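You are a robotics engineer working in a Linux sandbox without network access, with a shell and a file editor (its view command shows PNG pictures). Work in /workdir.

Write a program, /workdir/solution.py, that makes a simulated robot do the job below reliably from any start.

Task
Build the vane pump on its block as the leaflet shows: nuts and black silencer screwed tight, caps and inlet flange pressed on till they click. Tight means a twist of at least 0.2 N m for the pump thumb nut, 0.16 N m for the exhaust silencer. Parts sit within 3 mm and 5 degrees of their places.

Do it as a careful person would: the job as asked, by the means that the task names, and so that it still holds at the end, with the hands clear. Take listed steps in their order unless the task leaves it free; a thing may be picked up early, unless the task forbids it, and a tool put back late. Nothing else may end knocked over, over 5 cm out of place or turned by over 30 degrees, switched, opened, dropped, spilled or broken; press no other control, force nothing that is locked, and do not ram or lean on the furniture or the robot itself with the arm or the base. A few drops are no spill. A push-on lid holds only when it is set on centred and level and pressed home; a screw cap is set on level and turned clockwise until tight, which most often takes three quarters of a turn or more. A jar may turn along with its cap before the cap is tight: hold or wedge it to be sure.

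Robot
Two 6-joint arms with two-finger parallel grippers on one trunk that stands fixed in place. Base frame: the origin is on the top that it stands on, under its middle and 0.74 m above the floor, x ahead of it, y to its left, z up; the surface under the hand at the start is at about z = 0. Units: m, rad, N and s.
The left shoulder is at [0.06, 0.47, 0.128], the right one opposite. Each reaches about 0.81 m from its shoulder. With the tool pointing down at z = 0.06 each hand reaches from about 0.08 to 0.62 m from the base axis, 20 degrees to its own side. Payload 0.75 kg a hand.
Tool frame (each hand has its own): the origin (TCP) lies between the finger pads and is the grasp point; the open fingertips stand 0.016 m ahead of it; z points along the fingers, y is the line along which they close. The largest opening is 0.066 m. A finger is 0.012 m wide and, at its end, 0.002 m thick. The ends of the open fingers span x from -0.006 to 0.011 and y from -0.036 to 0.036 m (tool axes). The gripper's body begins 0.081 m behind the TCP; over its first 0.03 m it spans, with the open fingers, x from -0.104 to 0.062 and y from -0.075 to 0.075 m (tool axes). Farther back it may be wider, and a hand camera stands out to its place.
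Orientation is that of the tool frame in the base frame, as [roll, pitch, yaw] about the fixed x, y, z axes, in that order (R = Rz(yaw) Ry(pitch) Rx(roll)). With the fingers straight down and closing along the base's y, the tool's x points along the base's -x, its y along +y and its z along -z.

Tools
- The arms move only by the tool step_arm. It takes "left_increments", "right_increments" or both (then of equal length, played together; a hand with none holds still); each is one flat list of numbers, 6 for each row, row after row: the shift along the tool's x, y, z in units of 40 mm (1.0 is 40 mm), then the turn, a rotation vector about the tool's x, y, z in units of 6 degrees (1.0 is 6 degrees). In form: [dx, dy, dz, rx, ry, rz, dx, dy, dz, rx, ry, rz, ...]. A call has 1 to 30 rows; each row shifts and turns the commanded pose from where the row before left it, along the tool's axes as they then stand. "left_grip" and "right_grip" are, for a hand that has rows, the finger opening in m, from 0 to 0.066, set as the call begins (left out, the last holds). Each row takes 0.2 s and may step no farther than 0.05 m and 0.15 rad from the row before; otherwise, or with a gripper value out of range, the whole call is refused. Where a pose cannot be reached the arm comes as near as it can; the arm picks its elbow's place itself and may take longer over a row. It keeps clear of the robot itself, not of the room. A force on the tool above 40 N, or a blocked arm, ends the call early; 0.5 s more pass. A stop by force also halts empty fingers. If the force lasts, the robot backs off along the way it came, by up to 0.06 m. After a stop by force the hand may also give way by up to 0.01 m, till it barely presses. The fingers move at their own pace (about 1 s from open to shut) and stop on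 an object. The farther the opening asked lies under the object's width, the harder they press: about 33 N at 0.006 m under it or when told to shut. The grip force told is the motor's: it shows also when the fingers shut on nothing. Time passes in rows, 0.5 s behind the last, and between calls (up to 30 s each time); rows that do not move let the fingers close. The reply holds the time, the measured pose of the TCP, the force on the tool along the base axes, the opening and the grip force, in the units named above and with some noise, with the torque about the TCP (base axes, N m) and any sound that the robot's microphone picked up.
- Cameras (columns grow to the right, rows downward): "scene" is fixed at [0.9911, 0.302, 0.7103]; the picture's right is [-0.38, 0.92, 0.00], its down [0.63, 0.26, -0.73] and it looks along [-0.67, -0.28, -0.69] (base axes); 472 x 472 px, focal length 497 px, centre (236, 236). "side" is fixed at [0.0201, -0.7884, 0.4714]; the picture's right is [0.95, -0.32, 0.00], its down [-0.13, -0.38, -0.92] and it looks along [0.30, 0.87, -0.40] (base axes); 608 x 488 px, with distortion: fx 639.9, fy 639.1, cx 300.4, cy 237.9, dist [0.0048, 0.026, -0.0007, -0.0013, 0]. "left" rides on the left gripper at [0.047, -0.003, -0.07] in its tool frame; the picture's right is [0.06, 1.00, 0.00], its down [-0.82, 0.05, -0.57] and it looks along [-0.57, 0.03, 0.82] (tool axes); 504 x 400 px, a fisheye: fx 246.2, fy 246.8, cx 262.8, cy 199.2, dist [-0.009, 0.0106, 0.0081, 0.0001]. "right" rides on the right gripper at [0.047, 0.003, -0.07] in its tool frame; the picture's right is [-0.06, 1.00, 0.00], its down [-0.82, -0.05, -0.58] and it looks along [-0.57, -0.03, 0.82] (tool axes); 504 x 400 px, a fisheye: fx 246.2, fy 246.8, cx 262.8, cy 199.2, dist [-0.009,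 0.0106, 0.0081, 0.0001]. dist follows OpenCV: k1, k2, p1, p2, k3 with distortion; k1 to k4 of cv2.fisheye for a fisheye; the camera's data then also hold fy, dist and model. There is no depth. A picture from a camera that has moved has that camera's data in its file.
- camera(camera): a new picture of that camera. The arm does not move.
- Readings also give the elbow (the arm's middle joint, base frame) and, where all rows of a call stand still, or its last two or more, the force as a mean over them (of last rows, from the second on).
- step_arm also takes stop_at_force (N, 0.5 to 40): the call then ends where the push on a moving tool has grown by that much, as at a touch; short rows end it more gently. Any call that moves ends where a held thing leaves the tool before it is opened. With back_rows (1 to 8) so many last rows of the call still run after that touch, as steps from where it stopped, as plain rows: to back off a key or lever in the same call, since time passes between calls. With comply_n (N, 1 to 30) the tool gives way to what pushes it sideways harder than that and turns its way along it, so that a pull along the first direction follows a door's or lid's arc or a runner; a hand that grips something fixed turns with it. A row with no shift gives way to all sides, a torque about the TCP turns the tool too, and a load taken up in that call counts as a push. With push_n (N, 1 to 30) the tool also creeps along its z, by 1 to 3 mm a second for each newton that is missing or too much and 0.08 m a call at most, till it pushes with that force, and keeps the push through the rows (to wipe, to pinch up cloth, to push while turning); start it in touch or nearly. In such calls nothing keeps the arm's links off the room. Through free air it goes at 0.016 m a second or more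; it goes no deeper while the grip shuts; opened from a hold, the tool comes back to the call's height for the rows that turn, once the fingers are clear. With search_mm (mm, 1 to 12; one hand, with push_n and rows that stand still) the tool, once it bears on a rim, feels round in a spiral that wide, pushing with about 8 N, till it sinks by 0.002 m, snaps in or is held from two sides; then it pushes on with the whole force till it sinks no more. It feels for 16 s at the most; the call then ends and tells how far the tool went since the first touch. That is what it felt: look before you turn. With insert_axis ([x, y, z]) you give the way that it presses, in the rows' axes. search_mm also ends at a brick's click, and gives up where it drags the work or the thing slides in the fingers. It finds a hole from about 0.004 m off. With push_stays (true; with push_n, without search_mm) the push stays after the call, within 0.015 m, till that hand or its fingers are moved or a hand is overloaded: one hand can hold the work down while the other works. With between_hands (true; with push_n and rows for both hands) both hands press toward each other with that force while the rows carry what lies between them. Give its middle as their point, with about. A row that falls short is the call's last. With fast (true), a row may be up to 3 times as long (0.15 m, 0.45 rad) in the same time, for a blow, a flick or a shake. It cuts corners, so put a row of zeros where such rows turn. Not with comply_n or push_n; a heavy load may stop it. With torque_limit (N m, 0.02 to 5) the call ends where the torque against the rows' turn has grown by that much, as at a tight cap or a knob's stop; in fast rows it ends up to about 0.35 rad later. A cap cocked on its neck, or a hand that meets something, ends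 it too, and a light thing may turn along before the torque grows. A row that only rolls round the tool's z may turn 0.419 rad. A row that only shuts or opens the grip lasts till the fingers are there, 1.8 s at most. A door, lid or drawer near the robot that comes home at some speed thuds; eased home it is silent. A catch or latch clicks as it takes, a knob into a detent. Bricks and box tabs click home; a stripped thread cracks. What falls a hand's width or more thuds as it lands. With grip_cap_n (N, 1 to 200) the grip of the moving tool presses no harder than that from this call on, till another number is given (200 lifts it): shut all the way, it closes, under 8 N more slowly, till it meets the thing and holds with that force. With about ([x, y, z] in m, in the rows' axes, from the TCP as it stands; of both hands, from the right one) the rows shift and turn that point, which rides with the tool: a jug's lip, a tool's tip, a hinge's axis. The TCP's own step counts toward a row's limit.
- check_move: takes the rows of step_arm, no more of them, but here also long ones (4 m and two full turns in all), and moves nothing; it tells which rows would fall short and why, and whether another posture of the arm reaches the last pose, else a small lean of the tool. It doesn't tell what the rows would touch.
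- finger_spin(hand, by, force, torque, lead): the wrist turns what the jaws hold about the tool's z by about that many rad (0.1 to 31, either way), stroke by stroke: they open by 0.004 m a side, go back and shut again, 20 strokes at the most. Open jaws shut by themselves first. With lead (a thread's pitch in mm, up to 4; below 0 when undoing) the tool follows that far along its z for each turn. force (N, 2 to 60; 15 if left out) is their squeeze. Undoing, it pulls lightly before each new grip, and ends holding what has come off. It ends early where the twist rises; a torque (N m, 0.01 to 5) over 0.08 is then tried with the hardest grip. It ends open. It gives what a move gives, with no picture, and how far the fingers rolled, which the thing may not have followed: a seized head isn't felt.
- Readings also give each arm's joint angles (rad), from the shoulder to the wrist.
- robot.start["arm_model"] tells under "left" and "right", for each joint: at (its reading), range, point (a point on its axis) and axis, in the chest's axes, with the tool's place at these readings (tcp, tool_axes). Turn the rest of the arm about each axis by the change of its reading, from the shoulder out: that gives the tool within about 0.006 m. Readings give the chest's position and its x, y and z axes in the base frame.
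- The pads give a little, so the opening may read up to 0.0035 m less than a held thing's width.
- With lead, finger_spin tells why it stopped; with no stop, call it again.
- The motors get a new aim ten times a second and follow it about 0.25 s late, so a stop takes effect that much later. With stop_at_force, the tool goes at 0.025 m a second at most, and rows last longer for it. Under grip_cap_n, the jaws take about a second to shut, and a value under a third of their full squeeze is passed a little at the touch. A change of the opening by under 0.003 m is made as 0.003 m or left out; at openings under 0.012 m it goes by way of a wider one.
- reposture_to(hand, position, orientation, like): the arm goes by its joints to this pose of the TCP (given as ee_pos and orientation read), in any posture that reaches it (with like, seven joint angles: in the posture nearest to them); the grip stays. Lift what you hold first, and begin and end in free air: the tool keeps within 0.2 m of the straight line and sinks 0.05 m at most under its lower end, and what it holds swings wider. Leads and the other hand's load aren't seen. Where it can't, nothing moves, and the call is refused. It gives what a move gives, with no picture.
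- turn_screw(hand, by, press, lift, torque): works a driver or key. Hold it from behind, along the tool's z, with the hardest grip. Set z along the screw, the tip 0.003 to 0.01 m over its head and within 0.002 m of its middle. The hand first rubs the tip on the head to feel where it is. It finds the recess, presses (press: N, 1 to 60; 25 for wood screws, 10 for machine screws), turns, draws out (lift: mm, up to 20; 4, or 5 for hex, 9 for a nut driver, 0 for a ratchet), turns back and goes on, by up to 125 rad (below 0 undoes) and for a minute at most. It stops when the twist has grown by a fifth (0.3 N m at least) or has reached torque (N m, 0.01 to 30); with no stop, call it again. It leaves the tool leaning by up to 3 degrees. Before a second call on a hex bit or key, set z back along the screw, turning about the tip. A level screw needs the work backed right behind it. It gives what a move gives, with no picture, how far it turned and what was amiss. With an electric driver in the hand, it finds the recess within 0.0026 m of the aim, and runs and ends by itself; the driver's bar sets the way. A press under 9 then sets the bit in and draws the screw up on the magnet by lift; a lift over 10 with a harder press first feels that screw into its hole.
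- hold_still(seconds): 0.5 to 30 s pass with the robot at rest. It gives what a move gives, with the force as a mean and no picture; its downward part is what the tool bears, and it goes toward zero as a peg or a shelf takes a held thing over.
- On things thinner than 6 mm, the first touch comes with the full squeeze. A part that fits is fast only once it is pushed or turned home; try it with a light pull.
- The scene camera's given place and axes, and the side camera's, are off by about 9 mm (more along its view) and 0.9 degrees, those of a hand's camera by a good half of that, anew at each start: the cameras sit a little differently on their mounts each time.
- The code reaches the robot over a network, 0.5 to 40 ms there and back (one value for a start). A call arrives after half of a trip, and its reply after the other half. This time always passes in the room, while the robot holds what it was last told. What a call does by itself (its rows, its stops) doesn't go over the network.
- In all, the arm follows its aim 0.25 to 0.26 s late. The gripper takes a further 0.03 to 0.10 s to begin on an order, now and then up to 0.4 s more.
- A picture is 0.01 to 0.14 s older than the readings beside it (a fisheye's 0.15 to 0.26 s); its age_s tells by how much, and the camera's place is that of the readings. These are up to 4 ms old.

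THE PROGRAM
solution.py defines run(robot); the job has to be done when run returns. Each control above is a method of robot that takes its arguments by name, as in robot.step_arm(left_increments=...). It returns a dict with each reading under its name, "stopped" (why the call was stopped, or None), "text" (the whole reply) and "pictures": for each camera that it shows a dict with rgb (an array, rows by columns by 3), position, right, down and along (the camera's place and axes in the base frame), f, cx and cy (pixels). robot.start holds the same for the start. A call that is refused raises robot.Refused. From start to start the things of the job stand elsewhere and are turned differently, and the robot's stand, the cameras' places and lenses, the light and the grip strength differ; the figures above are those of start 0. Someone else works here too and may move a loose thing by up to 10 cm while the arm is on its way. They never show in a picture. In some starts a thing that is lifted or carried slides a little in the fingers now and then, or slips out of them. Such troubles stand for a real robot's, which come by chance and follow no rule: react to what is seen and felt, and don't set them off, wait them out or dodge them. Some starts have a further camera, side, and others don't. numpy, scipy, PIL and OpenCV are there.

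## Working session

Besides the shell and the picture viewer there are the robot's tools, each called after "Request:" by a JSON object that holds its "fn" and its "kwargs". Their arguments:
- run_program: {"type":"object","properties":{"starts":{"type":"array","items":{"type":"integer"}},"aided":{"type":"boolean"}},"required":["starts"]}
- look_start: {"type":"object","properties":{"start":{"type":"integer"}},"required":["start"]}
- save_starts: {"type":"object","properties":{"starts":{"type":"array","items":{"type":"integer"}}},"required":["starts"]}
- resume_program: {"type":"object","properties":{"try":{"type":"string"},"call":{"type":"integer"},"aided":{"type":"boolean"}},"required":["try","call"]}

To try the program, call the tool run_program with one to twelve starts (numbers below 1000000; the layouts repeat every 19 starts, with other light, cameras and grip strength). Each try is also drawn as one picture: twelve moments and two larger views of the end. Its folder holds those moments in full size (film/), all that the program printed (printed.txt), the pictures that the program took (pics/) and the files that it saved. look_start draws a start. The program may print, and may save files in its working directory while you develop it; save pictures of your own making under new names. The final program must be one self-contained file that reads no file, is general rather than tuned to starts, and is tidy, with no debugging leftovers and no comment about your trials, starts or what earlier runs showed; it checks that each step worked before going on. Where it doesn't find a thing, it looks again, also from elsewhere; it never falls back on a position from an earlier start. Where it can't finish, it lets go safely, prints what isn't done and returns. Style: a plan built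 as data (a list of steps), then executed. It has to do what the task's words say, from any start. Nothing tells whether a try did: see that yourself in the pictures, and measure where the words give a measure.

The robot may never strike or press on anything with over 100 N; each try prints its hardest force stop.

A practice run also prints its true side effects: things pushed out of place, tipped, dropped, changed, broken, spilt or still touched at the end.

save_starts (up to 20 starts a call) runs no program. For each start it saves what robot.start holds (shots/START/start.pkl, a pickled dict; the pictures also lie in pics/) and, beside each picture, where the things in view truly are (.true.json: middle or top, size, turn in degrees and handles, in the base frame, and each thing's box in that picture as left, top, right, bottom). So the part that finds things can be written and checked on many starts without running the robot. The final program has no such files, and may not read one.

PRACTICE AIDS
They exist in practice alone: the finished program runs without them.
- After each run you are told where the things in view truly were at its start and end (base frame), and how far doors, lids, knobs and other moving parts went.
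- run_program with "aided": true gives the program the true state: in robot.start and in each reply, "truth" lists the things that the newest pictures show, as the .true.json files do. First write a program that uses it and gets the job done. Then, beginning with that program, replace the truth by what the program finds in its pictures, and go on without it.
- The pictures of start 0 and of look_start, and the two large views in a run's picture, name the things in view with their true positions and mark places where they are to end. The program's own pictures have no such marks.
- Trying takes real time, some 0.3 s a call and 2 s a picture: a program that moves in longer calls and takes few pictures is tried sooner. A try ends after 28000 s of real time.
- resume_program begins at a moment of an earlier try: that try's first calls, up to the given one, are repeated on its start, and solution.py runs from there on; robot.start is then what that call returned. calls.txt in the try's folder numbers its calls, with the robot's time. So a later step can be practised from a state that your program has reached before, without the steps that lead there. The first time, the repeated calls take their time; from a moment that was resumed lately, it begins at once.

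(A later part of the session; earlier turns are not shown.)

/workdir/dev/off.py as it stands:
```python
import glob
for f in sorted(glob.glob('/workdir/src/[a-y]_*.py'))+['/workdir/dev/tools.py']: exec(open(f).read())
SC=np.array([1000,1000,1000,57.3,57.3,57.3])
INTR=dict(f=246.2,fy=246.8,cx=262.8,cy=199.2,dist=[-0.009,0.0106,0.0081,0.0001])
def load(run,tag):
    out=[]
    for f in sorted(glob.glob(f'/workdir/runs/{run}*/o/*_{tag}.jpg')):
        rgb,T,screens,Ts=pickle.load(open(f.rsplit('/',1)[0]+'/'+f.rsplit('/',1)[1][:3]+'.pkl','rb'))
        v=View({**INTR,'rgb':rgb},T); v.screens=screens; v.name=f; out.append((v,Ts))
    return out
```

```bash
cd /workdir; cat src/h_*.py src/j_*.py src/k_*.py
```

```text
# ---------------------------------------------------------------- moving and looking

PARKED = (0.3, 0.45, 0.3, 0, 0)
SURVEY = [(0.3, 0.42, 0.28, 0, 0), (0.36, 0.42, 0.28, 10, 30), (0.3, 0.17, 0.28, 0, 28), (0.28, 0.17, 0.27, 0, 0),
          (0.28, 0.14, 0.27, -45, 0), (0.24, 0.17, 0.28, -90, 25), (0.24, 0.22, 0.27, -90, 0),
          (0.25, 0.24, 0.28, -170, 10), (0.27, 0.33, 0.27, 160, 0), (0.3, 0.42, 0.28, -90, 0)]
CLOSE_UPS = [(45, 10), (0, 0), (0, 30), (-45, 10), (-90, 20), (-135, 10)]
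ALL_SIDES = [(0, 10), (-60, 15), (60, 15), (-120, 10), (120, 10), (180, 0), (0, 35), (-30, 35), (30, 35)]
ASLANT, PLUMB = (-0.3, 0, 0.954), (0, 0, 1)


def own_side(arm, x, y, z, yaw, pitch):
    """A pose given for the left hand, for either hand."""
    side = -arm.chain.sign
    return shift(x, side * y, z) @ lean(side * yaw, pitch)


def looking_at(arm, point, R, distance, along=ASLANT):
    """The pose of the tool, turned like R, whose camera has the point this far off along this line."""
    return shift(*(point - R[:3, :3] @ (arm.mount[:3, 3] + distance * np.array(along)))) @ R


def between(a, b):
    count = int(np.abs(b - a).max() / 0.06) + 1
    return [a + (b - a) * share for share in np.arange(1, count + 1) / count]


class Explorer:
    """Moves the arms clear of things, and learns from their cameras where everything is."""

    def __init__(self, robot):
        self.robot = robot
        self.arms = [Arm(robot, "left"), Arm(robot, "right")]
        self.bench = self.router = self.calibration = None

    def go(self, arm, path, **options):
        """Follow these joint angles. The joints' friction alone can stop a move, so one stop is forgiven."""
        if not arm.follow(path, **options):
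            arm.check_grip()
            nearest = int(np.argmin(norm(np.array(path) - arm.q)))
            if not arm.follow(path[nearest:], **{**options, "stride": 0.02}):
                raise Trouble(f"the {arm.side} arm was stopped: {arm.stopped}")

    def move(self, arm, T, step=0.012, **options):
        self.go(arm, arm.line(T, step), **options)

    def clear(self, arm, path):
        """The least gap to other things along these joint angles."""
        least = Solid.FAR
        for q in path if self.bench else ():
            tool = arm.tool(q)
            least = min(least, self.router.room(tool, arm.gap))
            if arm.held:
                least = min(least, self.bench.room(arm.held.kind.solid, tool @ arm.held.T))
        return least

    def way(self, arm, T):
        """Joint angles that lead up from here, over and down to T."""
        ways = []
        for height, by_home in ((CRUISE, 0), (0.24, 0), (0.3, 0), (CRUISE, 1), (0.3, 1)):
            ends = (arm.tool(), T)
            start, end = (in_reach(arm, at_height(E, height)) if E[2, 3] < height else E for E in ends)
            stops = [arm.joints(E) for E in (start, *[own_side(arm, *PARKED)] * by_home, end)]
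            over = [q for a, b in zip(stops, stops[1:]) for q in between(a, b)]
            ways.append((self.clear(arm, over), column(arm, ends[0], start) + over + column(arm, T, end)[-2::-1]))
            if ways[-1][0] > 0.015:
                break
        return max(ways, key=lambda way: way[0])[1] + [arm.joints(T)]

    def rise(self, arm):
        """Lift the hand straight up into free air."""
        path = column(arm, arm.tool(), at_height(arm.tool(), CRUISE - 0.01))
        if path:
            self.go(arm, path)

    def park(self, arm):
        T = own_side(arm, *PARKED)
        if norm(arm.tool()[:3, 3] - T[:3, 3]) > 0.04:
            self.go(arm, self.way(arm, T))

    def make_way(self, arm):
        self.park(self.arms[1 - self.arms.index(arm)])

    def travel(self, arm, T, grip=None):
        """Bring the tool to T, with the other arm out of the way."""
        self.make_way(arm)
        if grip and self.bench and self.router.room(arm.tool(), grip) < 0.008:
            self.rise(arm)
        self.go(arm, self.way(arm, T), grip=grip)

    def shoot(self, arm, T):
        self.travel(arm, T, FULL_GAP)
        return arm, arm.q, arm.picture()

    def tour(self, higher=0):
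        return [self.shoot(arm, raised(own_side(arm, *place), higher)) for arm in self.arms for place in SURVEY]

    def close_ups(self):
        middle = apply(self.bench.block.T, (0, 0, 0.03))
        poses = [(arm, looking_at(arm, middle, lean(-arm.chain.sign * yaw, pitch), 0.24))
                 for arm in self.arms[::-1] for yaw, pitch in CLOSE_UPS]
        return [self.shoot(arm, T) for arm, T in poses
                if strain(arm, T) < 1 and self.router.room(T, FULL_GAP) > 0.019]

    def find_block(self, shots):
        """A first calibration, from the pictures in which the block is plain to see. Tells whether it is."""
        sightings = []
        for arm, q, picture in shots:
            view = arm.view(picture, q)
            for _, T in Chart(view, (0.3, 0), 0.9, 0.004).matches(BLOCK.shape[:5], np.eye(4), 2 * np.pi, 2):
                fit = best_fit(view, BLOCK.shape, T, table_spread(T, 0.008, 0.012, 0.05, 0.05), 3)
                if fit.score > 0.45 and fit.share > 0.4:
                    sightings.append((arm, q, view, fit))
        best = max((fit for *_, fit in sightings), key=lambda fit: fit.support, default=None)
        sightings = [(*where, fit) for *where, fit in sightings
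                     if (np.abs(twist(inv(best.T) @ fit.T)) < [0.06] * 3 + [0.25] * 3).all()]
        if len({arm for arm, *_ in sightings}) < 2:
            return False
        self.calibration = Calibration(self.arms, shift(*best.T[:2, 3]) @ turn_z(yaw_of(best.T)))
        self.calibration.solve(sightings, 8)
        return True

    def calibrate(self, shots):
        sightings = []
        for arm, q, picture in shots:
            view = arm.view(picture, q)
            fit = best_fit(view, BLOCK.shape, self.calibration.block, self.calibration.doubt(arm, q), 3, (8, 4, 2, 2))
            if fit.score > 0.45 and fit.share > 0.25:
                sightings.append((arm, q, view, fit))
        self.calibration.solve(sightings)
        self.bench = Bench(self.calibration.block)
        self.router = Router(self.bench, self.arms)
        views = [arm.view(picture, q) for arm, q, picture in shots]
        self.bench.find_leaflet(views)
        trace('calibrated',len(sightings),twist(self.calibration.block)*SC,[a.errors[:6]*57.3 for a in self.arms]) #DEV
        return views

    def survey(self):
        """Look over the whole table: calibrate the arms on the block, and find the parts."""
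        for arm in self.arms:
            arm.restart()
        for higher in (0, -0.04, 0.04):
            shots = self.tour(higher)
            for arm in self.arms:
                arm.find_mount([picture for owner, _, picture in shots if owner is arm][::4])
            if self.find_block(shots):
                break
        else:
            raise Trouble("the block wasn't found")
        self.calibrate(shots)
        views = self.calibrate(shots + self.close_ups())
        for kind in SCATTERED:
            fit = self.bench.search(views, kind)
            if fit.score:
                self.bench.loose.append(Thing(kind, fit.T))
                self.bench.loose[-1].score=fit.score #DEV
        trace('found',[(p.kind.name,round(getattr(p,'score',0),2)) for p in self.bench.loose[4:]]) #DEV

    def look(self, arm):
        return arm.view(arm.picture())

    def refit(self, view, part, along):
        """Fit a part anew near where it was. Tells whether it is there. The plates and the lying
        silencer look much the same end for end, so from near by they are tried both ways round."""
        kind, seen = part.kind, self.bench.screened(view, part.kind, part.T, part)
        upright = abs(part.T[2, 2]) > 0.9
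        turn = 12 * along if kind.period or not upright else 0.001
        ways = [part.T]
        if kind.period > np.pi:
            ways.append(part.T @ turn_z(np.pi))
        elif kind is SILENCER and not upright:
            ways.append(swung(part.T, part.middle(), np.pi))
        fits = [best_fit(seen, kind.shape, T, table_spread(T, along, 0.002, 0.008, turn), 5) for T in ways]
        fit = fits[-1] if fits[-1].support > 1.15 * fits[0].support + 2 else fits[0]
        trace('refit',part.kind.name,round(fit.score,2),round(fit.share,2),twist(inv(part.T)@fit.T)*SC,note('refit',seen,[(part.kind.shape,fit.T)])) #DEV
        if fit.score < (0.33 if tint_fits(seen, kind, fit.T) else 0.55) or abs(fit.T[2, 3] - part.T[2, 3]) > 0.005:
            return False
        part.T = fit.T
        return True

    def viewpoints(self, arm, point, distance, turns, along=ASLANT):
        """Poses, turned by these yaws and pitches, from which the hand's camera can look at a point."""
        for yaw, pitch in turns:
            T = looking_at(arm, point, lean(-arm.chain.sign * yaw, pitch), distance, along)
            if strain(arm, T) < 1.5 and self.router.room(T, FULL_GAP) > 0.015:
                yield T

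    def views_of(self, point, *distances):
        """Views of a point from all round, by the nearer arm first."""
        for distance, arm in product(distances, sorted(self.arms, key=lambda arm: norm(arm.chain.shoulder - point))):
            for T in self.viewpoints(arm, point, distance, ALL_SIDES):
                self.travel(arm, T, FULL_GAP)
                yield self.look(arm)

    def confirm(self, part):
        """Look closely at what seems to be a part, and take it as a loose one if it is."""
        self.bench.loose.append(part)
        views = list(islice(self.views_of(part.middle(), 0.17, 0.22, 0.28), 3))
        fit = self.bench.identify(views, part) if views else Fit(part.T)
        trace('confirm',part.kind.name,len(views),round(fit.score,2),round(fit.support),Thing(part.kind,fit.T).middle()*1000,fit.T[2,:3],[note('confirm',self.bench.screened(v,part.kind,fit.T,part),[(part.kind.shape,fit.T)]) for v in views]) #DEV
        self.bench.loose.remove(part)
        if (fit.score < 0.5 or self.bench.taken(apply(fit.T, [part.kind.solid.middle]))
                or np.mean([tint_fits(view, part.kind, fit.T) for view in views]) < 0.5):
            self.bench.ruled_out.append(part)
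            return False
        part.T = fit.T
        self.bench.loose.append(part)
        return True

    def seek(self, kind, near=None):
        """Find a part of this kind: round about where it was, then anywhere."""
        def batches():
            nearby = self.views_of(near * [1, 1, 0], 0.28) if near is not None else iter(())
            yield from iter(lambda: list(islice(nearby, 2)), [])
            yield [arm.view(picture, q) for arm, q, picture in self.tour() + self.close_ups()]

        views, self.bench.ruled_out = [], []
        for batch in batches():
            views = batch + views
            for _ in range(2):
                fit = self.bench.search(views, kind, fallen=True)
                trace('seek',kind.name,len(views),round(fit.score,2),fit.score and Thing(kind,fit.T).middle()*1000,[note('seek',v,[(kind.shape,fit.T)] if fit.score else []) for v in batch[:2]]) #DEV
                if not fit.score:
                    break
                if self.confirm(Thing(kind, fit.T)):
                    return self.bench.loose[-1]
        raise Trouble(f"no {kind.name} was found")

    def seek_again(self, part):
        self.bench.loose.remove(part)
        self.seek(part.kind, part.middle())


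class Builder(Fitter):
    """Screws and presses parts on, and carries out the steps of the plan."""
    NOTCH = 7.5 * DEG
    WRIST_FRICTION = 0.07

    def arc(self, arm, kind, tool, axis, but=None):
        """The ends of the turn about the axis, a quarter at most, that the hand has room and reach for."""
        def possible(notches):
            T = swung(tool, axis, notches * self.NOTCH)
            return (strain(arm, T) < 2 and arm.joints(T)[2] > min(arm.joints(tool)[2] - 0.1, 0.8)
                    and self.router.room(T, kind.grips[0].openings[0], but) > 0.003)

        free = set(filter(possible, range(-20, 21)))
        spans = [(first, len(list(takewhile(free.__contains__, range(first - 1, first - 13, -1))))) for first in free]
        first, span = max(spans, key=lambda pair: pair[1] - 0.2 * abs(pair[0] - pair[1] / 2), default=(0, 0))
        return first * self.NOTCH, (first - span) * self.NOTCH

    def swing(self, arm, tool, axis, to, **options):
        """Turn the hand about the axis to this angle, the faster the less the wrist has to go round."""
        turn = np.clip(0.0045 / (0.0033 + HAND * np.sin(slant(tool))), 0.07, 0.25)
        now = yaw_of(arm.tool() @ inv(tool))
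        angles = np.linspace(now, to, int(abs(to - now) / (0.9 * turn)) + 2)[1:]
        arm.follow([arm.joints(swung(tool, axis, angle)) for angle in angles], turn=turn, **options)

    def start_thread(self, step):
        """Set the part on its thread and turn it till it stays down under a light pull."""
        leg, place = self.fetch(step)
        arm = leg.arm
        end = self.bench.block.T @ place
        first, last = self.arc(arm, step.kind, end @ inv(arm.held.T), end[:3, 3])
        trace('arc',first/DEG,last/DEG) #DEV
        for nudge in NUDGES[:8]:
            aim = shift(*nudge) @ place
            end = self.insert(arm, step, swung(aim, aim[:3, 3], first)) @ aim
            self.swing(arm, raised(end, -0.005) @ inv(arm.held.T), end[:3, 3], last, relax=False)
            arm.follow(arm.line(raised(arm.tool(), 0.008), 0.003), relax=False)
            height = (inv(self.sight(arm)) @ arm.part())[2, 3]
            trace('pulled',round((height-step.entry)*1000,1),arm.force) #DEV
            if height < step.entry + 0.0025:
                self.release(leg, step)
                return
        raise Trouble(f"the {step.kind.name} doesn't catch on its thread")

    def stroke(self, arm, step, tool, axis, first, last):
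        """Grip the part and turn it from the first angle to the last. Gives the torque it resists with."""
        self.swing(arm, tool, axis, first)
        self.settle(arm, swung(tool, axis, first), 0.002, 2)
        arm.grip(0, grip_cap_n=step.squeeze)
        trace('shut',arm.gap,arm.squeeze,(arm.tool()-swung(tool,axis,first))[:3,3]*1000) #DEV
        torque, grip = 0, step.kind.grips[0]
        if arm.gap > grip.width - 0.004:
            self.swing(arm, raised(tool, -0.003), axis, last, relax=False)
            torque = -arm.torque if arm.gap > grip.width - 0.004 else 0
            trace('turned',round(-arm.torque,3),arm.force,arm.gap,(arm.tool()-swung(tool,axis,last))[:3,3]*1000) #DEV
            arm.relax()
        arm.grip(grip.openings[0], grip_cap_n=200)
        return torque

    def tighten(self, step, part):
        """Turn the part, stroke by stroke, till it is down and has twice resisted with the step's torque. As the
        pads slip over the knurls the torque rises and falls, so the last strokes end at different angles."""
        place = self.place(step)
        seat = self.bench.block.T @ place
        options = [(arm, grasp, *self.arc(arm, step.kind, grasp.tool, seat[:3, 3], part))
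                   for (arm, _), grasp in self.router.options(part, seat, step.kind.grips, step.steepest).items()]
        if not options:
            raise Trouble(f"no hand can turn the {step.kind.name}")
        arm, grasp, first, last = min(options, key=lambda way: way[1].cost + 1 / (0.01 + way[2] - way[3]))
        trace('tighten',arm.side,round(slant(grasp.tool)/DEG),first/DEG,last/DEG) #DEV
        self.travel(arm, in_reach(arm, raised(swung(grasp.tool, seat[:3, 3], first), 0.035)), grasp.grip.openings[0])
        heights, firm = [], 0
        while firm < 2 and (len(heights) < 4 or heights[-1] < heights[-4] - 0.0005):
            view, block = self.block_view(arm, part)
            fit = self.locate(view, Thing(step.kind, at_height(seat, part.T[2, 3])), 0.0006)
            trace('height',round(fit.score,2),round(fit.share,2),twist(inv(seat)@fit.T)*SC,note('height',fit.seen,[(fit.shape,fit.T)])) #DEV
            part.T = fit.T if fit.score > 0.4 else part.T
            heights.append(part.T[2, 3] - seat[2, 3])
            end = raised(block @ place, heights[-1])
            tool = end @ inv(seat) @ grasp.tool
            if len(heights) == 1:
                self.move(arm, swung(tool, end[:3, 3], first), 0.006)
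            for short in range(4):
                if firm < 2:
                    stop = last + short * self.NOTCH * (heights[-1] < 0.002) * (first - last > 0.7)
                    firm += self.stroke(arm, step, tool, end[:3, 3], first, stop) > step.torque + self.WRIST_FRICTION
        self.withdraw(arm)
        part.T = (self.inspect(arm, step) or part).T
        return firm == 2

    def screw(self, step):
        """Start the part on its thread, run it down and tighten it."""
        if not self.on_place(step, step.drop + 0.003):
            self.start_thread(step)
        part = self.on_place(step, step.drop + 0.003)
        if not part or not self.tighten(step, part):
            raise Trouble(f"the {step.kind.name} doesn't get tight")
        self.accept(step)

    def press(self, step):
        """Set the part on, and push on its top with the fingertips, a little harder each time, till it clicks."""
        leg, place = self.fetch(step)
        arm, arm.sounds = leg.arm, ""
        end = self.insert(arm, step, place) @ raised(place, -step.drop)
        tool = end @ inv(arm.held.T)
        self.let_go(arm, leg.give.gap)
        arm.grip(leg.give.grip.width - 0.011)
        tool = tips_on(apply(end, (0, 0, step.kind.height)), tool)
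        self.settle(arm, raised(tool, step.drop + 0.004), 0.001, 2)
        for depth in np.arange(0, 0.021, 0.004):
            if arm.clicked() or not arm.follow(arm.line(raised(tool, -depth), 0.003), relax=False):
                break
            trace('pressed',depth,arm.sounds,arm.force,(arm.tool()-tool)[:3,3]*1000) #DEV
        arm.relax()
        self.withdraw(arm)
        arm.grip(FULL_GAP)
        self.look_after(arm, step)
        if not arm.clicked():
            raise Trouble(f"the {step.kind.name} didn't click")
        self.accept(step, step.drop + 0.003)

    def recover(self, step):
        """After trouble: have both hands empty and in free air, and know where the part is."""
        self.router.barred = [bar for bar in self.router.barred if bar[-1] < np.inf]
        for arm in self.arms:
            if arm.held and arm.grips():
                self.shelve(arm)
            elif arm.held:
                lost, near, arm.held = arm.held, arm.part()[:3, 3], None
                arm.grip(lost.grip.openings[1])
                self.rise(arm)
                seat = self.bench.block.T @ self.place(step)
                if lost.kind is step.kind and norm((near - seat[:3, 3])[:2]) < 0.03:
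                    self.look_after(arm, step)
                else:
                    self.seek(lost.kind, near)
            self.rise(arm)

    def carry_out(self, step, attempts=6):
        for attempt in range(attempts):
            try:
                if attempt:
                    self.recover(step)
                return step.action(self, step)
            except (Trouble, self.robot.Refused) as trouble:
                print(f"{step}: {trouble}")
                trace('TROUBLE',trouble) #DEV
        raise Trouble(f"{step} failed {attempts} times")

    def finish(self):
        """Leave nothing in the hands, and take them clear of the work."""
        for arm in self.arms:
            with suppress(Trouble, self.robot.Refused):
                if arm.held and arm.grips():
                    self.shelve(arm)
            with suppress(Trouble, self.robot.Refused):
                self.park(arm)


# ---------------------------------------------------------------- the plan (mm, degrees, N, N m)

class Step:
    """Build a part in by an action. Its foot ends at `place` in the frame of the `host`, and first meets
    something at the height `entry`. The hand lowers it to `drop` above its place, at a slant of `steepest`
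    at most. A screwed part is tight at `torque`, and is turned with the grip force `squeeze`."""

    def __init__(self, action, kind, place, entry, host=None, drop=0, steepest=40, torque=None, squeeze=200):
        self.action, self.kind, self.host, self.steepest = action, kind, host, steepest
        self.place, self.entry, self.drop = shift(*np.multiply(place, MM)), entry * MM, drop * MM
        self.torque, self.squeeze = torque, squeeze

    def __str__(self):
        return f"{self.action.__name__} the {self.kind.name}"


PLAN = [
    Step(Builder.stack, TALL_ROTOR, (PAD_X, SHAFT_Y, 34), SHAFT_TOP),
    Step(Builder.stack, TALL_STATOR, (PAD_X, 0, 34), SHAFT_TOP),
    Step(Builder.slot, BROWN_VANE, (14.6, 0, 0), 64, TALL_ROTOR, drop=11.5, steepest=20),
    Step(Builder.slot, BROWN_VANE, (-14.6, 0, 0), 64, TALL_ROTOR, drop=11.5, steepest=20),
    Step(Builder.stack, DIVIDING_PLATE, (PAD_X, 0, 64), SHAFT_TOP),
    Step(Builder.stack, SHORT_ROTOR, (PAD_X, SHAFT_Y, 74), SHAFT_TOP),
    Step(Builder.stack, SHORT_STATOR, (PAD_X, 0, 74), SHAFT_TOP),
    Step(Builder.slot, BLACK_VANE, (14.6, 0, 0), 94, SHORT_ROTOR, drop=10.5, steepest=20),
    Step(Builder.slot, BLACK_VANE, (-14.6, 0, 0), 94, SHORT_ROTOR, drop=10.5, steepest=20),
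    Step(Builder.stack, END_PLATE, (PAD_X, 0, 94), SHAFT_TOP),
    Step(Builder.screw, NUT, (PAD_X, -STUD_Y, 106.3), STUD_TOP, drop=7, steepest=10, torque=0.2),
    Step(Builder.screw, NUT, (PAD_X, STUD_Y, 106.3), STUD_TOP, drop=7, steepest=10, torque=0.2),
    Step(Builder.screw, SILENCER, (PORT_X, -PORT_Y, 31.7), 37, drop=5.3, steepest=10, torque=0.16, squeeze=24),
    Step(Builder.press, SHAFT_CAP, (PAD_X, SHAFT_Y, 109), SHAFT_TOP, drop=5, steepest=20),
    Step(Builder.press, BALLAST_CAP, (PORT_X, 0, 31.7), 42.8, drop=5, steepest=20),
    Step(Builder.press, FLANGE, (PORT_X, PORT_Y, 31.7), 42.8, drop=5, steepest=20),
]


def run(robot):
    robot=ROBOT[0]=Counting(robot) #DEV
    builder, left = Builder(robot), list(PLAN)
    try:
        builder.survey()
        while left:
            checkpoint(builder,robot); trace('=====',len(PLAN)-len(left),left[0],robot.t) #DEV
            builder.carry_out(left[0])
            del left[0]
    except (Trouble, robot.Refused) as trouble:
        print(f"Stopped: {trouble}")
    builder.finish()
    print("Not done: " + "; ".join(map(str, left)) if left else "The pump is built.")
```

```bash
cd /workdir; cat src/i_*.py
```

```text
# ---------------------------------------------------------------- handling the parts

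NUDGES = [(0, 0), (0, 0), *[(r * MM * np.cos(a), r * MM * np.sin(a))
                            for r, count in ((1.2, 6), (2.2, 8)) for a in np.arange(count) * 2 * np.pi * 5 / count]]
PLAY = np.array([0.9, 0.9, 0]) * MM
IN_HAND = [(0.0005, 0.0005, 0.008, 1), (0.0007, 0.004, 0.02, 4), (0.003, 0.003, 0.008, 4), (0.002, 0.003, 0.08, 6),
           (0.002, 0.003, 0.3, 10)]


def squared(part):
    """A held part's pose in the tool's frame, once the closing pads have centred it and lined it up."""
    T, flat = part.T, part.grip.endwise or part.kind.period and len(part.grip.sides) <= 2
    middle = apply(T, part.grip.middle)
    across = np.eye(3)[np.argmax(np.abs(T[1, :3]))] * T[1, :3] if flat else T[1, :3] * [1, 1, 0]
    return pose(middle * [1, 0, 1], turn_between(T[:3, :3] @ unit(across), (0, 1, 0))) @ shift(*-middle) @ T


def encloses(part, thing, prism):
    """Whether a round part sits over this slim prism of a thing."""
    middle = apply(thing.T, (*prism.outline[:, :2].mean(0), 0))
    return not part.kind.period and np.ptp(prism.outline[:, 1]) < 0.015 and norm((middle - part.T[:3, 3])[:2]) < 0.004


class Handler(Explorer):
    """Picks parts up, keeps an eye on them in the hand and sets them down."""

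    def settle(self, arm, T, within, tries=3, about=np.eye(4)):
        """Move to T while the tool's point `about` is too far off. Tells how far off it stays."""
        for left in range(tries, -1, -1):
            miss = (arm.tool() @ about - T @ about)[:3, 3]
            if norm(miss * [1, 1, 0.5]) < within or not left:
                trace('settle',tries-left,miss*1000) #DEV
                return miss
            self.move(arm, T)

    def take(self, part, leg):
        """Look at a part twice on the way down to it, grip it and lift it."""
        arm, kind, planned = leg.arm, part.kind, part.T
        G = inv(planned) @ leg.take.tool
        clear = apply(planned, kind.solid.points)[:, 2].max() - apply(leg.take.tool, PAD[:3, 3])[2] + 0.018
        self.travel(arm, in_reach(arm, raised(backed(leg.take.tool, clear), 0.04)), leg.take.gap)
        for along in (0.004, 0.002):
            if not self.refit(self.look(arm), part, along):
                self.seek_again(part)
                raise Moved(f"the {kind.name} has been moved")
            change = twist(inv(planned) @ part.T)
            if norm(change[:3]) > 0.008 or norm(change[3:]) > 8 * DEG:
                raise Moved(f"the {kind.name} has been moved")
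            if along > 0.003:
                self.move(arm, in_reach(arm, backed(part.T @ G, clear)))
        self.move(arm, backed(part.T @ G, 0.008), 0.008)
        if self.settle(arm, part.T @ G, 0.001)[2] > 0.005:
            raise Trouble(f"the fingers met something beside the {kind.name}")
        if apply(part.T, kind.solid.points)[:, 2].max() - tips(part.T @ G)[:, 2].min() < 0.0045:
            arm.follow(arm.line(raised(part.T @ G, -0.005), 0.002), relax=False)
        self.bench.loose.remove(part)
        arm.held = Thing(kind, inv(arm.tool()) @ part.T, leg.take.grip)
        arm.grip(0)
        arm.check_grip()
        self.move(arm, in_reach(arm, raised(arm.tool(), 0.03)), 0.006)
        self.see_held(arm, self.look(arm), first=True)

    def see_held(self, arm, view, first=False):
        """Fit the held part anew. It may have slid between the pads, most likely downward, or swung about them."""
        arm.check_grip()
        tool, kind, guess = arm.tool(), arm.held.kind, squared(arm.held)
        seen = copy.copy(view)
        seen.screens = bodies(fingers(round(arm.held.grip.width / MM) + 2.6), tool)
        seen = self.bench.screened(seen, kind, tool @ guess)
        to_own = adjoint(inv(guess) @ PAD @ turn_y(np.arctan2(-tool[2, 0], -tool[2, 2])))
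        fit = Fit(tool @ guess, support=-np.inf)
        for aside, down, swing, tries in IN_HAND[2 * first:]:
            doubt = to_own @ np.diag(np.array([aside, 0.0004, down, 0.008, swing, 0.012]) ** 2) @ to_own.T
            reaches = (14, 8, 4, 2, 2) if tries > 1 else (3, 2, 2)
            further = best_fit(seen, kind.shape, tool @ guess, doubt, tries, reaches)
            if further.support > 1.08 * fit.support + 0.7:
                fit = further
        trace('held',round(arm.gap*1000,1),round(fit.support,1),round(fit.score,2),round(fit.share,2),twist(inv(PAD)@inv(tool)@fit.T@inv(arm.held.T)@PAD)*SC,note('held',seen,[(kind.shape,fit.T)])) #DEV
        arm.held.T = inv(tool) @ fit.T if fit.score > 0.35 and fit.share > 0.15 else guess

    def let_go(self, arm, gap):
        """Stop pushing, open the fingers and lift them clear. Gives the part as it was left."""
        arm.relax()
        part, arm.held = Thing(arm.held.kind, arm.part()), None
        arm.grip(gap)
        self.withdraw(arm)
        return part

    def withdraw(self, arm):
        self.move(arm, raised(arm.tool(), 0.012), 0.004)
        self.move(arm, in_reach(arm, raised(arm.tool(), 0.035)))

    def standing(self, arm, T):
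        """The tool's pose that stands the held part at T, or as near above it as the fingertips allow."""
        tool = T @ inv(arm.held.T)
        return raised(tool, max(0.0015 - lowest(hand(round(arm.held.grip.openings[0] / MM)), tool), 0))

    def set_down(self, arm, T, gap):
        """Stand the held part on the table at T."""
        self.travel(arm, in_reach(arm, raised(self.standing(arm, T), 0.02)))
        self.see_held(arm, self.look(arm))
        self.move(arm, raised(self.standing(arm, T), 0.006))
        self.move(arm, raised(self.standing(arm, T), -0.003), 0.003, relax=False)
        part = self.let_go(arm, gap)
        part.T = shift(*(part.T - T)[:2, 3]) @ T
        self.bench.loose.append(part)

    def shelve(self, arm):
        """Set the held part on a free spot of the table, away from where it is now: in a way that it
        can rest, else just as it hangs in the fingers."""
        part = Thing(arm.held.kind, arm.part())
        self.rise(arm)
        turns = range(0, 360, round(part.kind.period / DEG) or 20)
        for rests in (part.kind.rests, [part.kind.rest(DOWN @ shift(*-arm.held.T[:3, 3]) @ arm.held.T)]):
            spots = [T @ turn_z(yaw * DEG) for T in self.router.stops(part, rests) for yaw in turns
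                     if norm((T - part.T)[:2, 3]) > 0.1]
            tools = [(T, self.standing(arm, T)) for T in spots if slant(T @ inv(arm.held.T)) < 65 * DEG]
            ways = sorted(((strain(arm, tool) + 8 * tool[2, 1] ** 2, T, tool) for T, tool in tools), key=itemgetter(0))
            ways = [(cost, T, self.router.grasp(arm, arm.held.grip, tool)) for cost, T, tool in ways[:40]]
            for cost, T, grasp in sorted(ways, key=lambda way: way[0] + way[2].cost):
                if cost + grasp.cost < np.inf and arm.allows(self.way(arm, grasp.tool)):
                    return self.set_down(arm, T, grasp.gap)
        raise Trouble(f"there is no room to set the {part.kind.name} down")

    def plan_leg(self, kind, target, steepest):
        """The part to move next on the way to having one of this kind at the target, and its leg."""
        for _ in range(20):
            parts = [part for part in self.bench.loose if part.kind is kind] or [self.seek(kind)]
            for part in self.bench.loose:
                part.T = raised(part.T, max(-lowest(part.kind.solid, part.T), 0))
            part = min(parts, key=lambda part: norm(part.T[:3, 3] - target[:3, 3]))
            legs = self.router.route(part, target, steepest)
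            part, leg = (part, legs[0]) if legs else self.router.unblock(part)
            if leg is None:
                self.seek_again(part)
                break
            trace('route',part.kind.name,[f"{l.arm.side} {slant(l.take.tool)/DEG:.0f}/{slant(l.give.tool)/DEG:.0f} ({l.take.cost:.1f},{l.give.cost:.1f}) {l.target[:2,3]}" for l in legs] if legs else ('LIFT',leg.arm.side,round(slant(leg.take.tool)/DEG),round(leg.take.cost,1),leg.take.grip.width,leg.take.gap)) #DEV
            self.make_way(leg.arm)
            refused = [(leg.arm, grasp.tool, np.inf) for grasp in (leg.take, leg.give)
                       if grasp and not leg.arm.allows(self.way(leg.arm, grasp.tool))]
            if not refused:
                return part, leg
            self.router.barred += refused
        raise Trouble(f"no hand can get at the {kind.name}")

    def bring(self, kind, target, steepest):
        """Get a part into the hand that will take it to the target. Gives the leg and the part's end pose."""
        for _ in range(9):
            part, leg = self.plan_leg(kind, target, steepest)
            end = leg.give and leg.give.tool @ inv(leg.take.tool) @ part.T
            try:
                self.take(part, leg)
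            except Moved:
                trace('MOVED') #DEV
                continue
            except Trouble:
                self.router.barred.append((leg.arm, leg.take.tool, 1.0))
                raise
            if leg.target is target:
                return leg, end
            if leg.give:
                self.set_down(leg.arm, end, leg.give.gap)
            else:
                self.shelve(leg.arm)
        raise Trouble(f"the {kind.name} couldn't be brought")


class Fitter(Handler):
    """Builds the parts in. Places are reckoned from the block, as the working hand's camera sees it."""

    def see_block(self, arm, view, part):
        """The block's pose as this arm finds it, in a view that shows the part before it."""
        block = self.bench.block
        seen = self.bench.screened(view, block.kind, block.T, block)
        seen.screens = seen.screens + bodies(part.kind.shape, part.T)
        fit = best_fit(seen, block.kind.shape, block.T, self.calibration.doubt(arm, arm.q), 2, (9, 5, 3, 2, 2))
        trace('block',round(fit.score,2),round(fit.support),twist(inv(block.T@shift(0.03,0,0.1))@fit.T@shift(0.03,0,0.1))*SC,note('block',seen,[(block.kind.shape,fit.T)])) #DEV
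        return fit.T if fit.score > 0.3 else block.T

    def sight(self, arm):
        view = self.look(arm)
        self.see_held(arm, view)
        return self.see_block(arm, view, Thing(arm.held.kind, arm.part()))

    def place(self, step):
        """The step's place in the block's frame."""
        host = next((thing for thing in self.bench.built if thing.kind is step.host), self.bench.block)
        return inv(self.bench.block.T) @ host.T @ step.place

    def fetch(self, step):
        """Get the step's part in hand. Gives the leg, and the part's pose at release in the block's frame."""
        leg, end = self.bring(step.kind, self.bench.block.T @ raised(self.place(step), step.drop), step.steepest)
        return leg, inv(self.bench.block.T) @ end

    def lower(self, arm, T, entry):
        """Lower the held part, in short steps near the entry's height, to a little below T or till it is held up."""
        goal = z = arm.part()[2, 3]
        while goal > T[2, 3] - 0.005 and z - goal < 0.0045:
            goal = max(goal - (0.003 if goal > entry - 0.01 else 0.008), T[2, 3] - 0.005)
            if not arm.follow(arm.line(at_height(T, goal) @ inv(arm.held.T), 0.003), relax=False):
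                break
            z = arm.part()[2, 3]
            trace('lower',round(goal*1000),(arm.part()-at_height(T,goal))[:3,3]*1000,arm.force) #DEV

    def insert(self, arm, step, place):
        """Lower the held part to its place, lifting it and shifting it a little when it catches.
        A vane is lifted above the shaft, which else hides it from the camera."""
        def over(block, z):
            return block @ at_height(place, z) @ inv(arm.held.T)

        hover = step.entry + 0.004
        for count, nudge in enumerate(NUDGES):
            if step.host or not count:
                lookout = SHAFT_TOP * MM if step.host else hover + 0.012
                self.travel(arm, in_reach(arm, over(self.bench.block.T, lookout)))
                block = self.sight(arm)
                if self.router.room(over(self.bench.block.T, place[2, 3]), arm.held.grip.width) < -0.001:
                    raise Trouble(f"the {step.kind.name} has slid too far in the fingers")
                self.move(arm, over(block, hover + 0.004), 0.008)
                self.settle(arm, over(block, hover), 0.001, 2, arm.held.T)
            aim = self.sight(arm) @ shift(*nudge)
            self.settle(arm, over(aim, hover), 0.0008, 2, arm.held.T)
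            self.lower(arm, aim @ place, step.entry)
            block = self.sight(arm)
            now = inv(block) @ arm.part()
            trace('INSERTED',twist(inv(place)@now)*SC) #DEV
            if now[2, 3] - place[2, 3] < 0.003:
                return block
            hover = hover if step.host else now[2, 3] + 0.004
            self.move(arm, over(block, hover), 0.003)
        raise Trouble(f"the {step.kind.name} won't go in")

    def block_view(self, arm, part):
        """A new view, its camera placed by what it shows of the block; and the block as the arm finds it."""
        view = self.look(arm)
        block = self.see_block(arm, view, part)
        back = self.bench.block.T @ inv(block)
        view.T, view.screens = back @ view.T, [moved(screen, back) for screen in view.screens]
        return view, block

    def locate(self, view, part, along, sunk=False):
        """Fit a part on the block anew. Of one that is sunk into others, only the top shows."""
        level = part.T[2, 3] + (part.kind.height + 0.004 if sunk else 0.004)
        view, shape = copy.copy(view), part.kind.top if sunk else part.kind.shape
        for thing in (thing for thing in self.bench.built + [self.bench.block] if thing is not part):
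            higher = [prism for prism in thing.kind.shape
                      if thing.T[2, 3] + prism.z1 > level and not encloses(part, thing, prism)]
            view.screens = view.screens + bodies(higher, thing.T)
        to_own = adjoint(shift(z=part.kind.height / 2))
        doubt = np.r_[along, along, 0.002, 8 * along, 8 * along, 0.04 if part.kind.period else 0.001]
        fit = best_fit(view, shape, part.T, to_own @ np.diag(doubt ** 2) @ to_own.T, 3, (8, 4, 2, 2))
        fit.seen,fit.shape=view,shape #DEV
        return fit

    def inspect(self, arm, step):
        """The step's part, if the camera finds it in its place or, after further looks, caught above it."""
        kind, seat, sunk = step.kind, self.bench.block.T @ self.place(step), step.host is not None
        top = apply(seat, (0, 0, kind.height))
        others = (self.viewpoints(arm, top, 0.17, [(yaw, 0) for yaw, _ in ALL_SIDES], PLUMB) if sunk
                  else self.viewpoints(arm, top, 0.17, ALL_SIDES))
        heights = np.arange(seat[2, 3], seat[2, 3] + MM if sunk else step.entry + 0.004, 0.005)
        merits, part = np.zeros(len(heights)), None
        for T in (None, *islice(others, 2)):
            if T is not None:
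                self.travel(arm, T, FULL_GAP)
            view, _ = self.block_view(arm, Thing(kind, seat))
            fits = [self.locate(view, Thing(kind, at_height(seat, z)), 0.001, sunk) for z in heights]
            merits += [fit.support * fit.score * (1.3 if fit is fits[0] else 1) for fit in fits]
            fit = fits[np.argmax(merits)]
            trace('inspect',step.kind.name,round(fit.score,2),round(fit.share,2),round(fit.support),twist(inv(seat)@fit.T)*SC,np.round([f.support*f.score for f in fits],1),tint_fits(fit.seen,step.kind,fit.T,kind.height-MM),note('sits',fit.seen,[(fit.shape,fit.T)])) #DEV
            if sunk and fit.share > 0.55 and tint_fits(view, kind, fit.T, kind.height - MM):
                fit.T = at_height(fit.T, seat[2, 3])
            elif sunk or fit.share < 0.2:
                continue
            if fit.score > 0.4:
                self.follow_rotor(view, seat)
                part = Thing(kind, fit.T)
                if fit.T[2, 3] < seat[2, 3] + 0.003:
                    break
        return part

    def follow_rotor(self, view, seat):
        """A rotor has play on its shaft: see how the one beside this seat stands now."""
        for rotor in self.bench.built:
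            if rotor.kind in (TALL_ROTOR, SHORT_ROTOR) and (np.abs(rotor.T - seat)[:3, 3] < (0.02, 0.02, 0.005)).all():
                fit = self.locate(view, rotor, 0.0005, True)
                trace('rotor',round(fit.score,2),twist(inv(self.bench.block.T)@fit.T)*SC,true_yaws()) #DEV
                if fit.score > 0.4:
                    rotor.T = at_height(fit.T, rotor.T[2, 3])

    def on_place(self, step, height=0.003):
        """The loose part that lies on the step's place, or up to this much above it."""
        seat = self.bench.block.T @ self.place(step)
        for part in self.bench.loose:
            miss = twist(inv(seat) @ part.T)
            if (part.kind is step.kind and norm(miss[:2]) < 0.003 and miss[2] < height
                    and norm([*miss[3:5], wrap(miss[5], part.kind.period) if part.kind.period else 0]) < 5 * DEG):
                return part

    def accept(self, step, height=0.003):
        """Count the step's part as built in, if it lies in its place."""
        part = self.on_place(step, height)
        if part is None:
            raise Trouble(f"the {step.kind.name} isn't in its place")
        self.bench.loose.remove(part)
        seat = self.bench.block.T @ self.place(step)
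        part.T = shift(*seat[:3, 3] + np.clip((part.T - seat)[:3, 3], -PLAY, PLAY)) @ turn_z(yaw_of(part.T))
        self.bench.build_in(part)

    def release(self, leg, step):
        """Let go of the part on its place, and see where it stays."""
        self.let_go(leg.arm, leg.give.gap)
        self.look_after(leg.arm, step)

    def look_after(self, arm, step):
        """Look for the step's part on its place, else round about; from now on it counts as loose."""
        part = self.inspect(arm, step)
        if part is None:
            self.seek(step.kind, (self.bench.block.T @ self.place(step))[:3, 3])
        else:
            self.bench.loose.append(part)

    def straighten(self, arm, block, place):
        """A vane may have turned its rotor on the shaft. Draw it back, past the middle by the play in the slot."""
        def aside():
            return (inv(block) @ arm.part())[1, 3] - SHAFT_Y * MM

        trace('aside',round(aside()*1000,2),true_yaws()) #DEV
        goal = -np.clip(0.5 * aside(), -0.0007, 0.0007)
        T = shift(place[0, 3], SHAFT_Y * MM + goal, place[2, 3] - 0.003) @ turn_z(np.pi * round(yaw_of(place) / np.pi))
        for _ in range(4):
            if abs(aside() - goal) < 0.0005:
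                break
            self.move(arm, block @ T @ inv(arm.held.T))
            trace('drawn',round(goal*1000,2),round(aside()*1000,2)) #DEV

    def wedged(self, arm, gap):
        """Let the held vane drop home, and shut the fingers again: if they find it still there, it is held anew."""
        arm.relax()
        T = arm.part()
        arm.grip(gap)
        self.move(arm, raised(arm.tool(), 0.0025))
        arm.grip(0)
        arm.held.T = inv(arm.tool()) @ T
        trace('pinch',round(arm.gap*1000,1),true_yaws()) #DEV
        return arm.grips()

    def slot(self, step):
        """Lower a vane into its slot, and again if it wedges there."""
        if not self.on_place(step):
            leg, place = self.fetch(step)
            for _ in range(3):
                self.straighten(leg.arm, self.insert(leg.arm, step, place), place)
                if not self.wedged(leg.arm, leg.give.gap):
                    break
            else:
                raise Trouble(f"the {step.kind.name} wedges in its slot")
            self.release(leg, step)
        self.accept(step)

    def stack(self, step):
        """Lower the part over the shaft and the studs."""
        if not self.on_place(step):
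            leg, place = self.fetch(step)
            self.insert(leg.arm, step, place)
            self.release(leg, step)
        self.accept(step)
```

```bash
cd /workdir; cat dev/dbg.py; cat dev/crop.py; cat dev/tr.sh; cat dev/z5.py; ls dev; ls runs/046_start310 runs/046_start310/o | head -40; df -h /workdir | tail -1
```

```text
import pickle,time,os
np.set_printoptions(precision=2,suppress=True,linewidth=170)
SC=np.array([1000,1000,1000,57.3,57.3,57.3])
COUNT=[0]
def overlay(view,items,scale=2):
    im=cv2.resize(view.rgb[:,:,::-1],None,fx=scale,fy=scale,interpolation=cv2.INTER_CUBIC)
    for k,(shape,T) in enumerate(items):
        pts,tg,piece,w,seen=visible_edges(shape,apply(inv(T),view.T[:3,3]))
        P=apply(T,pts[seen]); P=P[view.sees(P)]
        for u in (view.project(P)+0.5)*scale-0.5: cv2.circle(im,(int(u[0]*16),int(u[1]*16)),8,[(0,0,255),(0,255,0),(255,0,255),(255,255,0)][k%4],-1,cv2.LINE_AA,4)
    return im
def note(tag,view,items=()):
    COUNT[0]+=1; os.makedirs('o',exist_ok=True)
    cv2.imwrite(f'o/{COUNT[0]:03d}_{tag.replace(" ","_")}.jpg',overlay(view,items),[1,88])
    pickle.dump((view.rgb,view.T,view.screens,[T for _,T in items]),open(f'o/{COUNT[0]:03d}.pkl','wb'))
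    return COUNT[0]
class Counting:
    def __init__(s,robot): s.r=robot; s.n=0; s.t=0; s.truth=None; s.start=robot.start; s.Refused=robot.Refused
    def __getattr__(s,name):
        if name.startswith('__'): raise AttributeError(name)
        f=getattr(s.r,name)
        def call(*a,**k):
            s.n+=1; r=f(*a,**k); s.t=r.get('time_s',s.t); s.truth=r.get('truth') or s.truth
            extra={key:v for key,v in r.items() if not key.startswith(('left_','right_','chest')) and 'joints allow' not in key and key not in ('taken','text','truth','pictures','time_s','stopped','every row is in reach','arm_model','stops so far')}
            if extra or r.get('stopped'): trace('REPLY',name,r.get('stopped'),str(extra)[:600])
            with open('replies.txt','a') as o: print(s.n,name,{a:b for a,b in k.items() if 'incr' not in a},' | '.join(l for l in r['text'].split('\n') if not l.startswith(('left_','right_','chest','time_s')) and 'joints allow' not in l)[:900],file=o)
            return r
        return call
def upgrade(F):
    F.__class__=Builder
    old,F.bench.built=F.bench.built,[]
    for p in old: F.bench.build_in(p)
    return F
class Keep(pickle.Pickler):
    def persistent_id(s,o):
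        if isinstance(o,Counting): return ('robot',)
        if isinstance(o,type) and globals().get(o.__name__) is o: return ('global',o.__name__)
        if isinstance(o,Kind):
            for k,v in globals().items():
                if v is o: return ('global',k)
def checkpoint(state,robot):
    os.makedirs('ck',exist_ok=True); Keep(open(f'ck/{robot.n}.pkl','wb')).dump(state); trace('CHECKPOINT')
def restore(robot,run,n):
    import glob
    class Load(pickle.Unpickler):
        def persistent_load(s,p): return robot if p[0]=='robot' else globals()[p[1]]
    robot.n=n
    return Load(open(glob.glob(f'/workdir/runs/{run}*/ck/{n}.pkl')[0],'rb')).load()
ROBOT=[None]
def trace(*a):
    with open('trace.txt','a') as f: print(f'[{ROBOT[0].n if ROBOT[0] else 0}]',*[str(x).replace('np.float64','').replace('array','') for x in a],file=f)
WIGGLE=[]
def true_yaws():
    return [(t['name'][:7],t.get('yaw'),t.get('tilt')) for t in (ROBOT[0].truth or []) if ('rotor' in t['name'] or 'vane' in t['name'] or 'block' in t['name']) and t.get('centre',[0,0,1])[2]>0.03 ]
import pickle,glob,sys
exec(open('/workdir/dev/off.py').read())
# crop.py radius scale cols run:n ...
r,s,cols=int(sys.argv[1]),float(sys.argv[2]),int(sys.argv[3]); ims=[]
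for a in sys.argv[4:]:
    run,ns=a.split(':')
    for n in map(int,ns.split(',')):
        f=glob.glob(f'/workdir/runs/{run}/o/{n:03d}.pkl')[0]; rgb,T,scr,Ts=pickle.load(open(f,'rb'))
        v=View({**INTR,'rgb':rgb},T); c=(v.project(apply(Ts[0],(0,0,0.015)))*2).astype(int).clip(0,[1008,800])
        j=glob.glob(f[:-4]+'_*.jpg')[0]; im=cv2.copyMakeBorder(cv2.imread(j),2*r,2*r,2*r,2*r,0)[c[1]:c[1]+4*r,c[0]:c[0]+4*r]
        im=cv2.resize(im,None,fx=s/2,fy=s/2,interpolation=cv2.INTER_CUBIC); cv2.putText(im,run[-2:]+' '+j.split('/')[-1][:-4],(3,14),0,0.5,(0,255,255)); ims.append(im)
while len(ims)%cols: ims.append(0*ims[0])
cv2.imwrite('/workdir/v/a.png',np.vstack([np.hstack(ims[i:i+cols]) for i in range(0,len(ims),cols)]))
#!/bin/bash
# tr.sh RUN [tail N] [width]
grep -v -e "REPLY camera" -e 'REPLY step_arm None {"[a-z]* joints allow[^{]*]}$' /workdir/runs/$1*/trace.txt | sed -E 's/"[a-z]+ joints allow a turn about the tool.s z of": \[[^]]*\],? ?//; s/  +/ /g' | cut -c1-${3:-200} | tail -${2:-40}

def run(robot):
    robot=ROBOT[0]=Counting(robot)
    F=restore(robot,'045_start310',315); robot.n=332
    for arm in F.arms: arm.read(robot.start); arm.restart(); arm.grip(FULL_GAP)
    p=[p for p in F.bench.loose if p.kind is SHORT_STATOR][0]
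    F.seek_again(p)
    try:
        for step in PLAN[6:10]:
            checkpoint(F,robot); trace('=====',step); F.carry_out(step)
    except Trouble as t: print(t)
    F.finish()
around.sh
b1.py
b2.pkl
b2.py
b3.pkl
b3.py
b4.pkl
b4.py
bench_100.pkl
bench_101.pkl
bench_102.pkl
bench_103.pkl
bench_104.pkl
bench_105.pkl
bench_106.pkl
bench_107.pkl
bench_108.pkl
bench_109.pkl
bench_110.pkl
bench_111.pkl
bench_112.pkl
bench_113.pkl
bench_114.pkl
bench_115.pkl
bench_116.pkl
bench_117.pkl
bench_118.pkl
blk.py
build.py
cam0.py
cm.py
crop.py
crop2.py
dbg.py
drop.py
ed.py
f0.py
f1.py
f2.py
ins.py
k1.py
k2.py
k3.py
kin.py
lay.py
lib0.py
mk.sh
mont.py
off.py
p1.py
p2.py
p3.py
p4.py
par.sh
plot.py
r1.py
r2.py
r3.py
r4.py
r5.py
r6.py
r7.py
r8.py
r9.py
sh1.py
sheet.py
show.py
small.pkl
so.py
stat.py
sv.py
sv0.py
sv1.py
sv10.py
sv11.py
sv12.py
sv13.py
sv2.py
sv3.py
sv4.py
sv5.py
sv6.py
sv7.py
sv8.py
sv9.py
sv_100.pkl
sv_101.pkl
sv_102.pkl
sv_103.pkl
sv_104.pkl
sv_105.pkl
sv_106.pkl
sv_107.pkl
sv_108.pkl
sv_109.pkl
sv_110.pkl
sv_111.pkl
sv_112.pkl
sv_113.pkl
sv_114.pkl
sv_115.pkl
sv_116.pkl
sv_117.pkl
sv_118.pkl
t1.py
t2.py
t3.py
t4.py
tools.py
tr.sh
wall.py
x0.py
x1.py
x2.py
x3.py
x4.py
x5.py
x6.py
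x7.py
y0.py
y1.py
y2.py
y3.py
z1.py
z2.py
z3.py
z4.py
z5.py
runs/046_start310:
calls.txt
ck
film
film.png
o
pics
printed.txt
replies.txt
solution.py
trace.txt

runs/046_start310/o:
001.pkl
001_seek.jpg
002.pkl
002_seek.jpg
003.pkl
003_confirm.jpg
004.pkl
004_confirm.jpg
005.pkl
005_confirm.jpg
006.pkl
006_refit.jpg
007.pkl
007_refit.jpg
008.pkl
008_held.jpg
009.pkl
009_held.jpg
010.pkl
010_refit.jpg
011.pkl
011_refit.jpg
012.pkl
012_seek.jpg
013.pkl
013_seek.jpg
014.pkl
/dev/vda        252G   12G   70G  15% /
```

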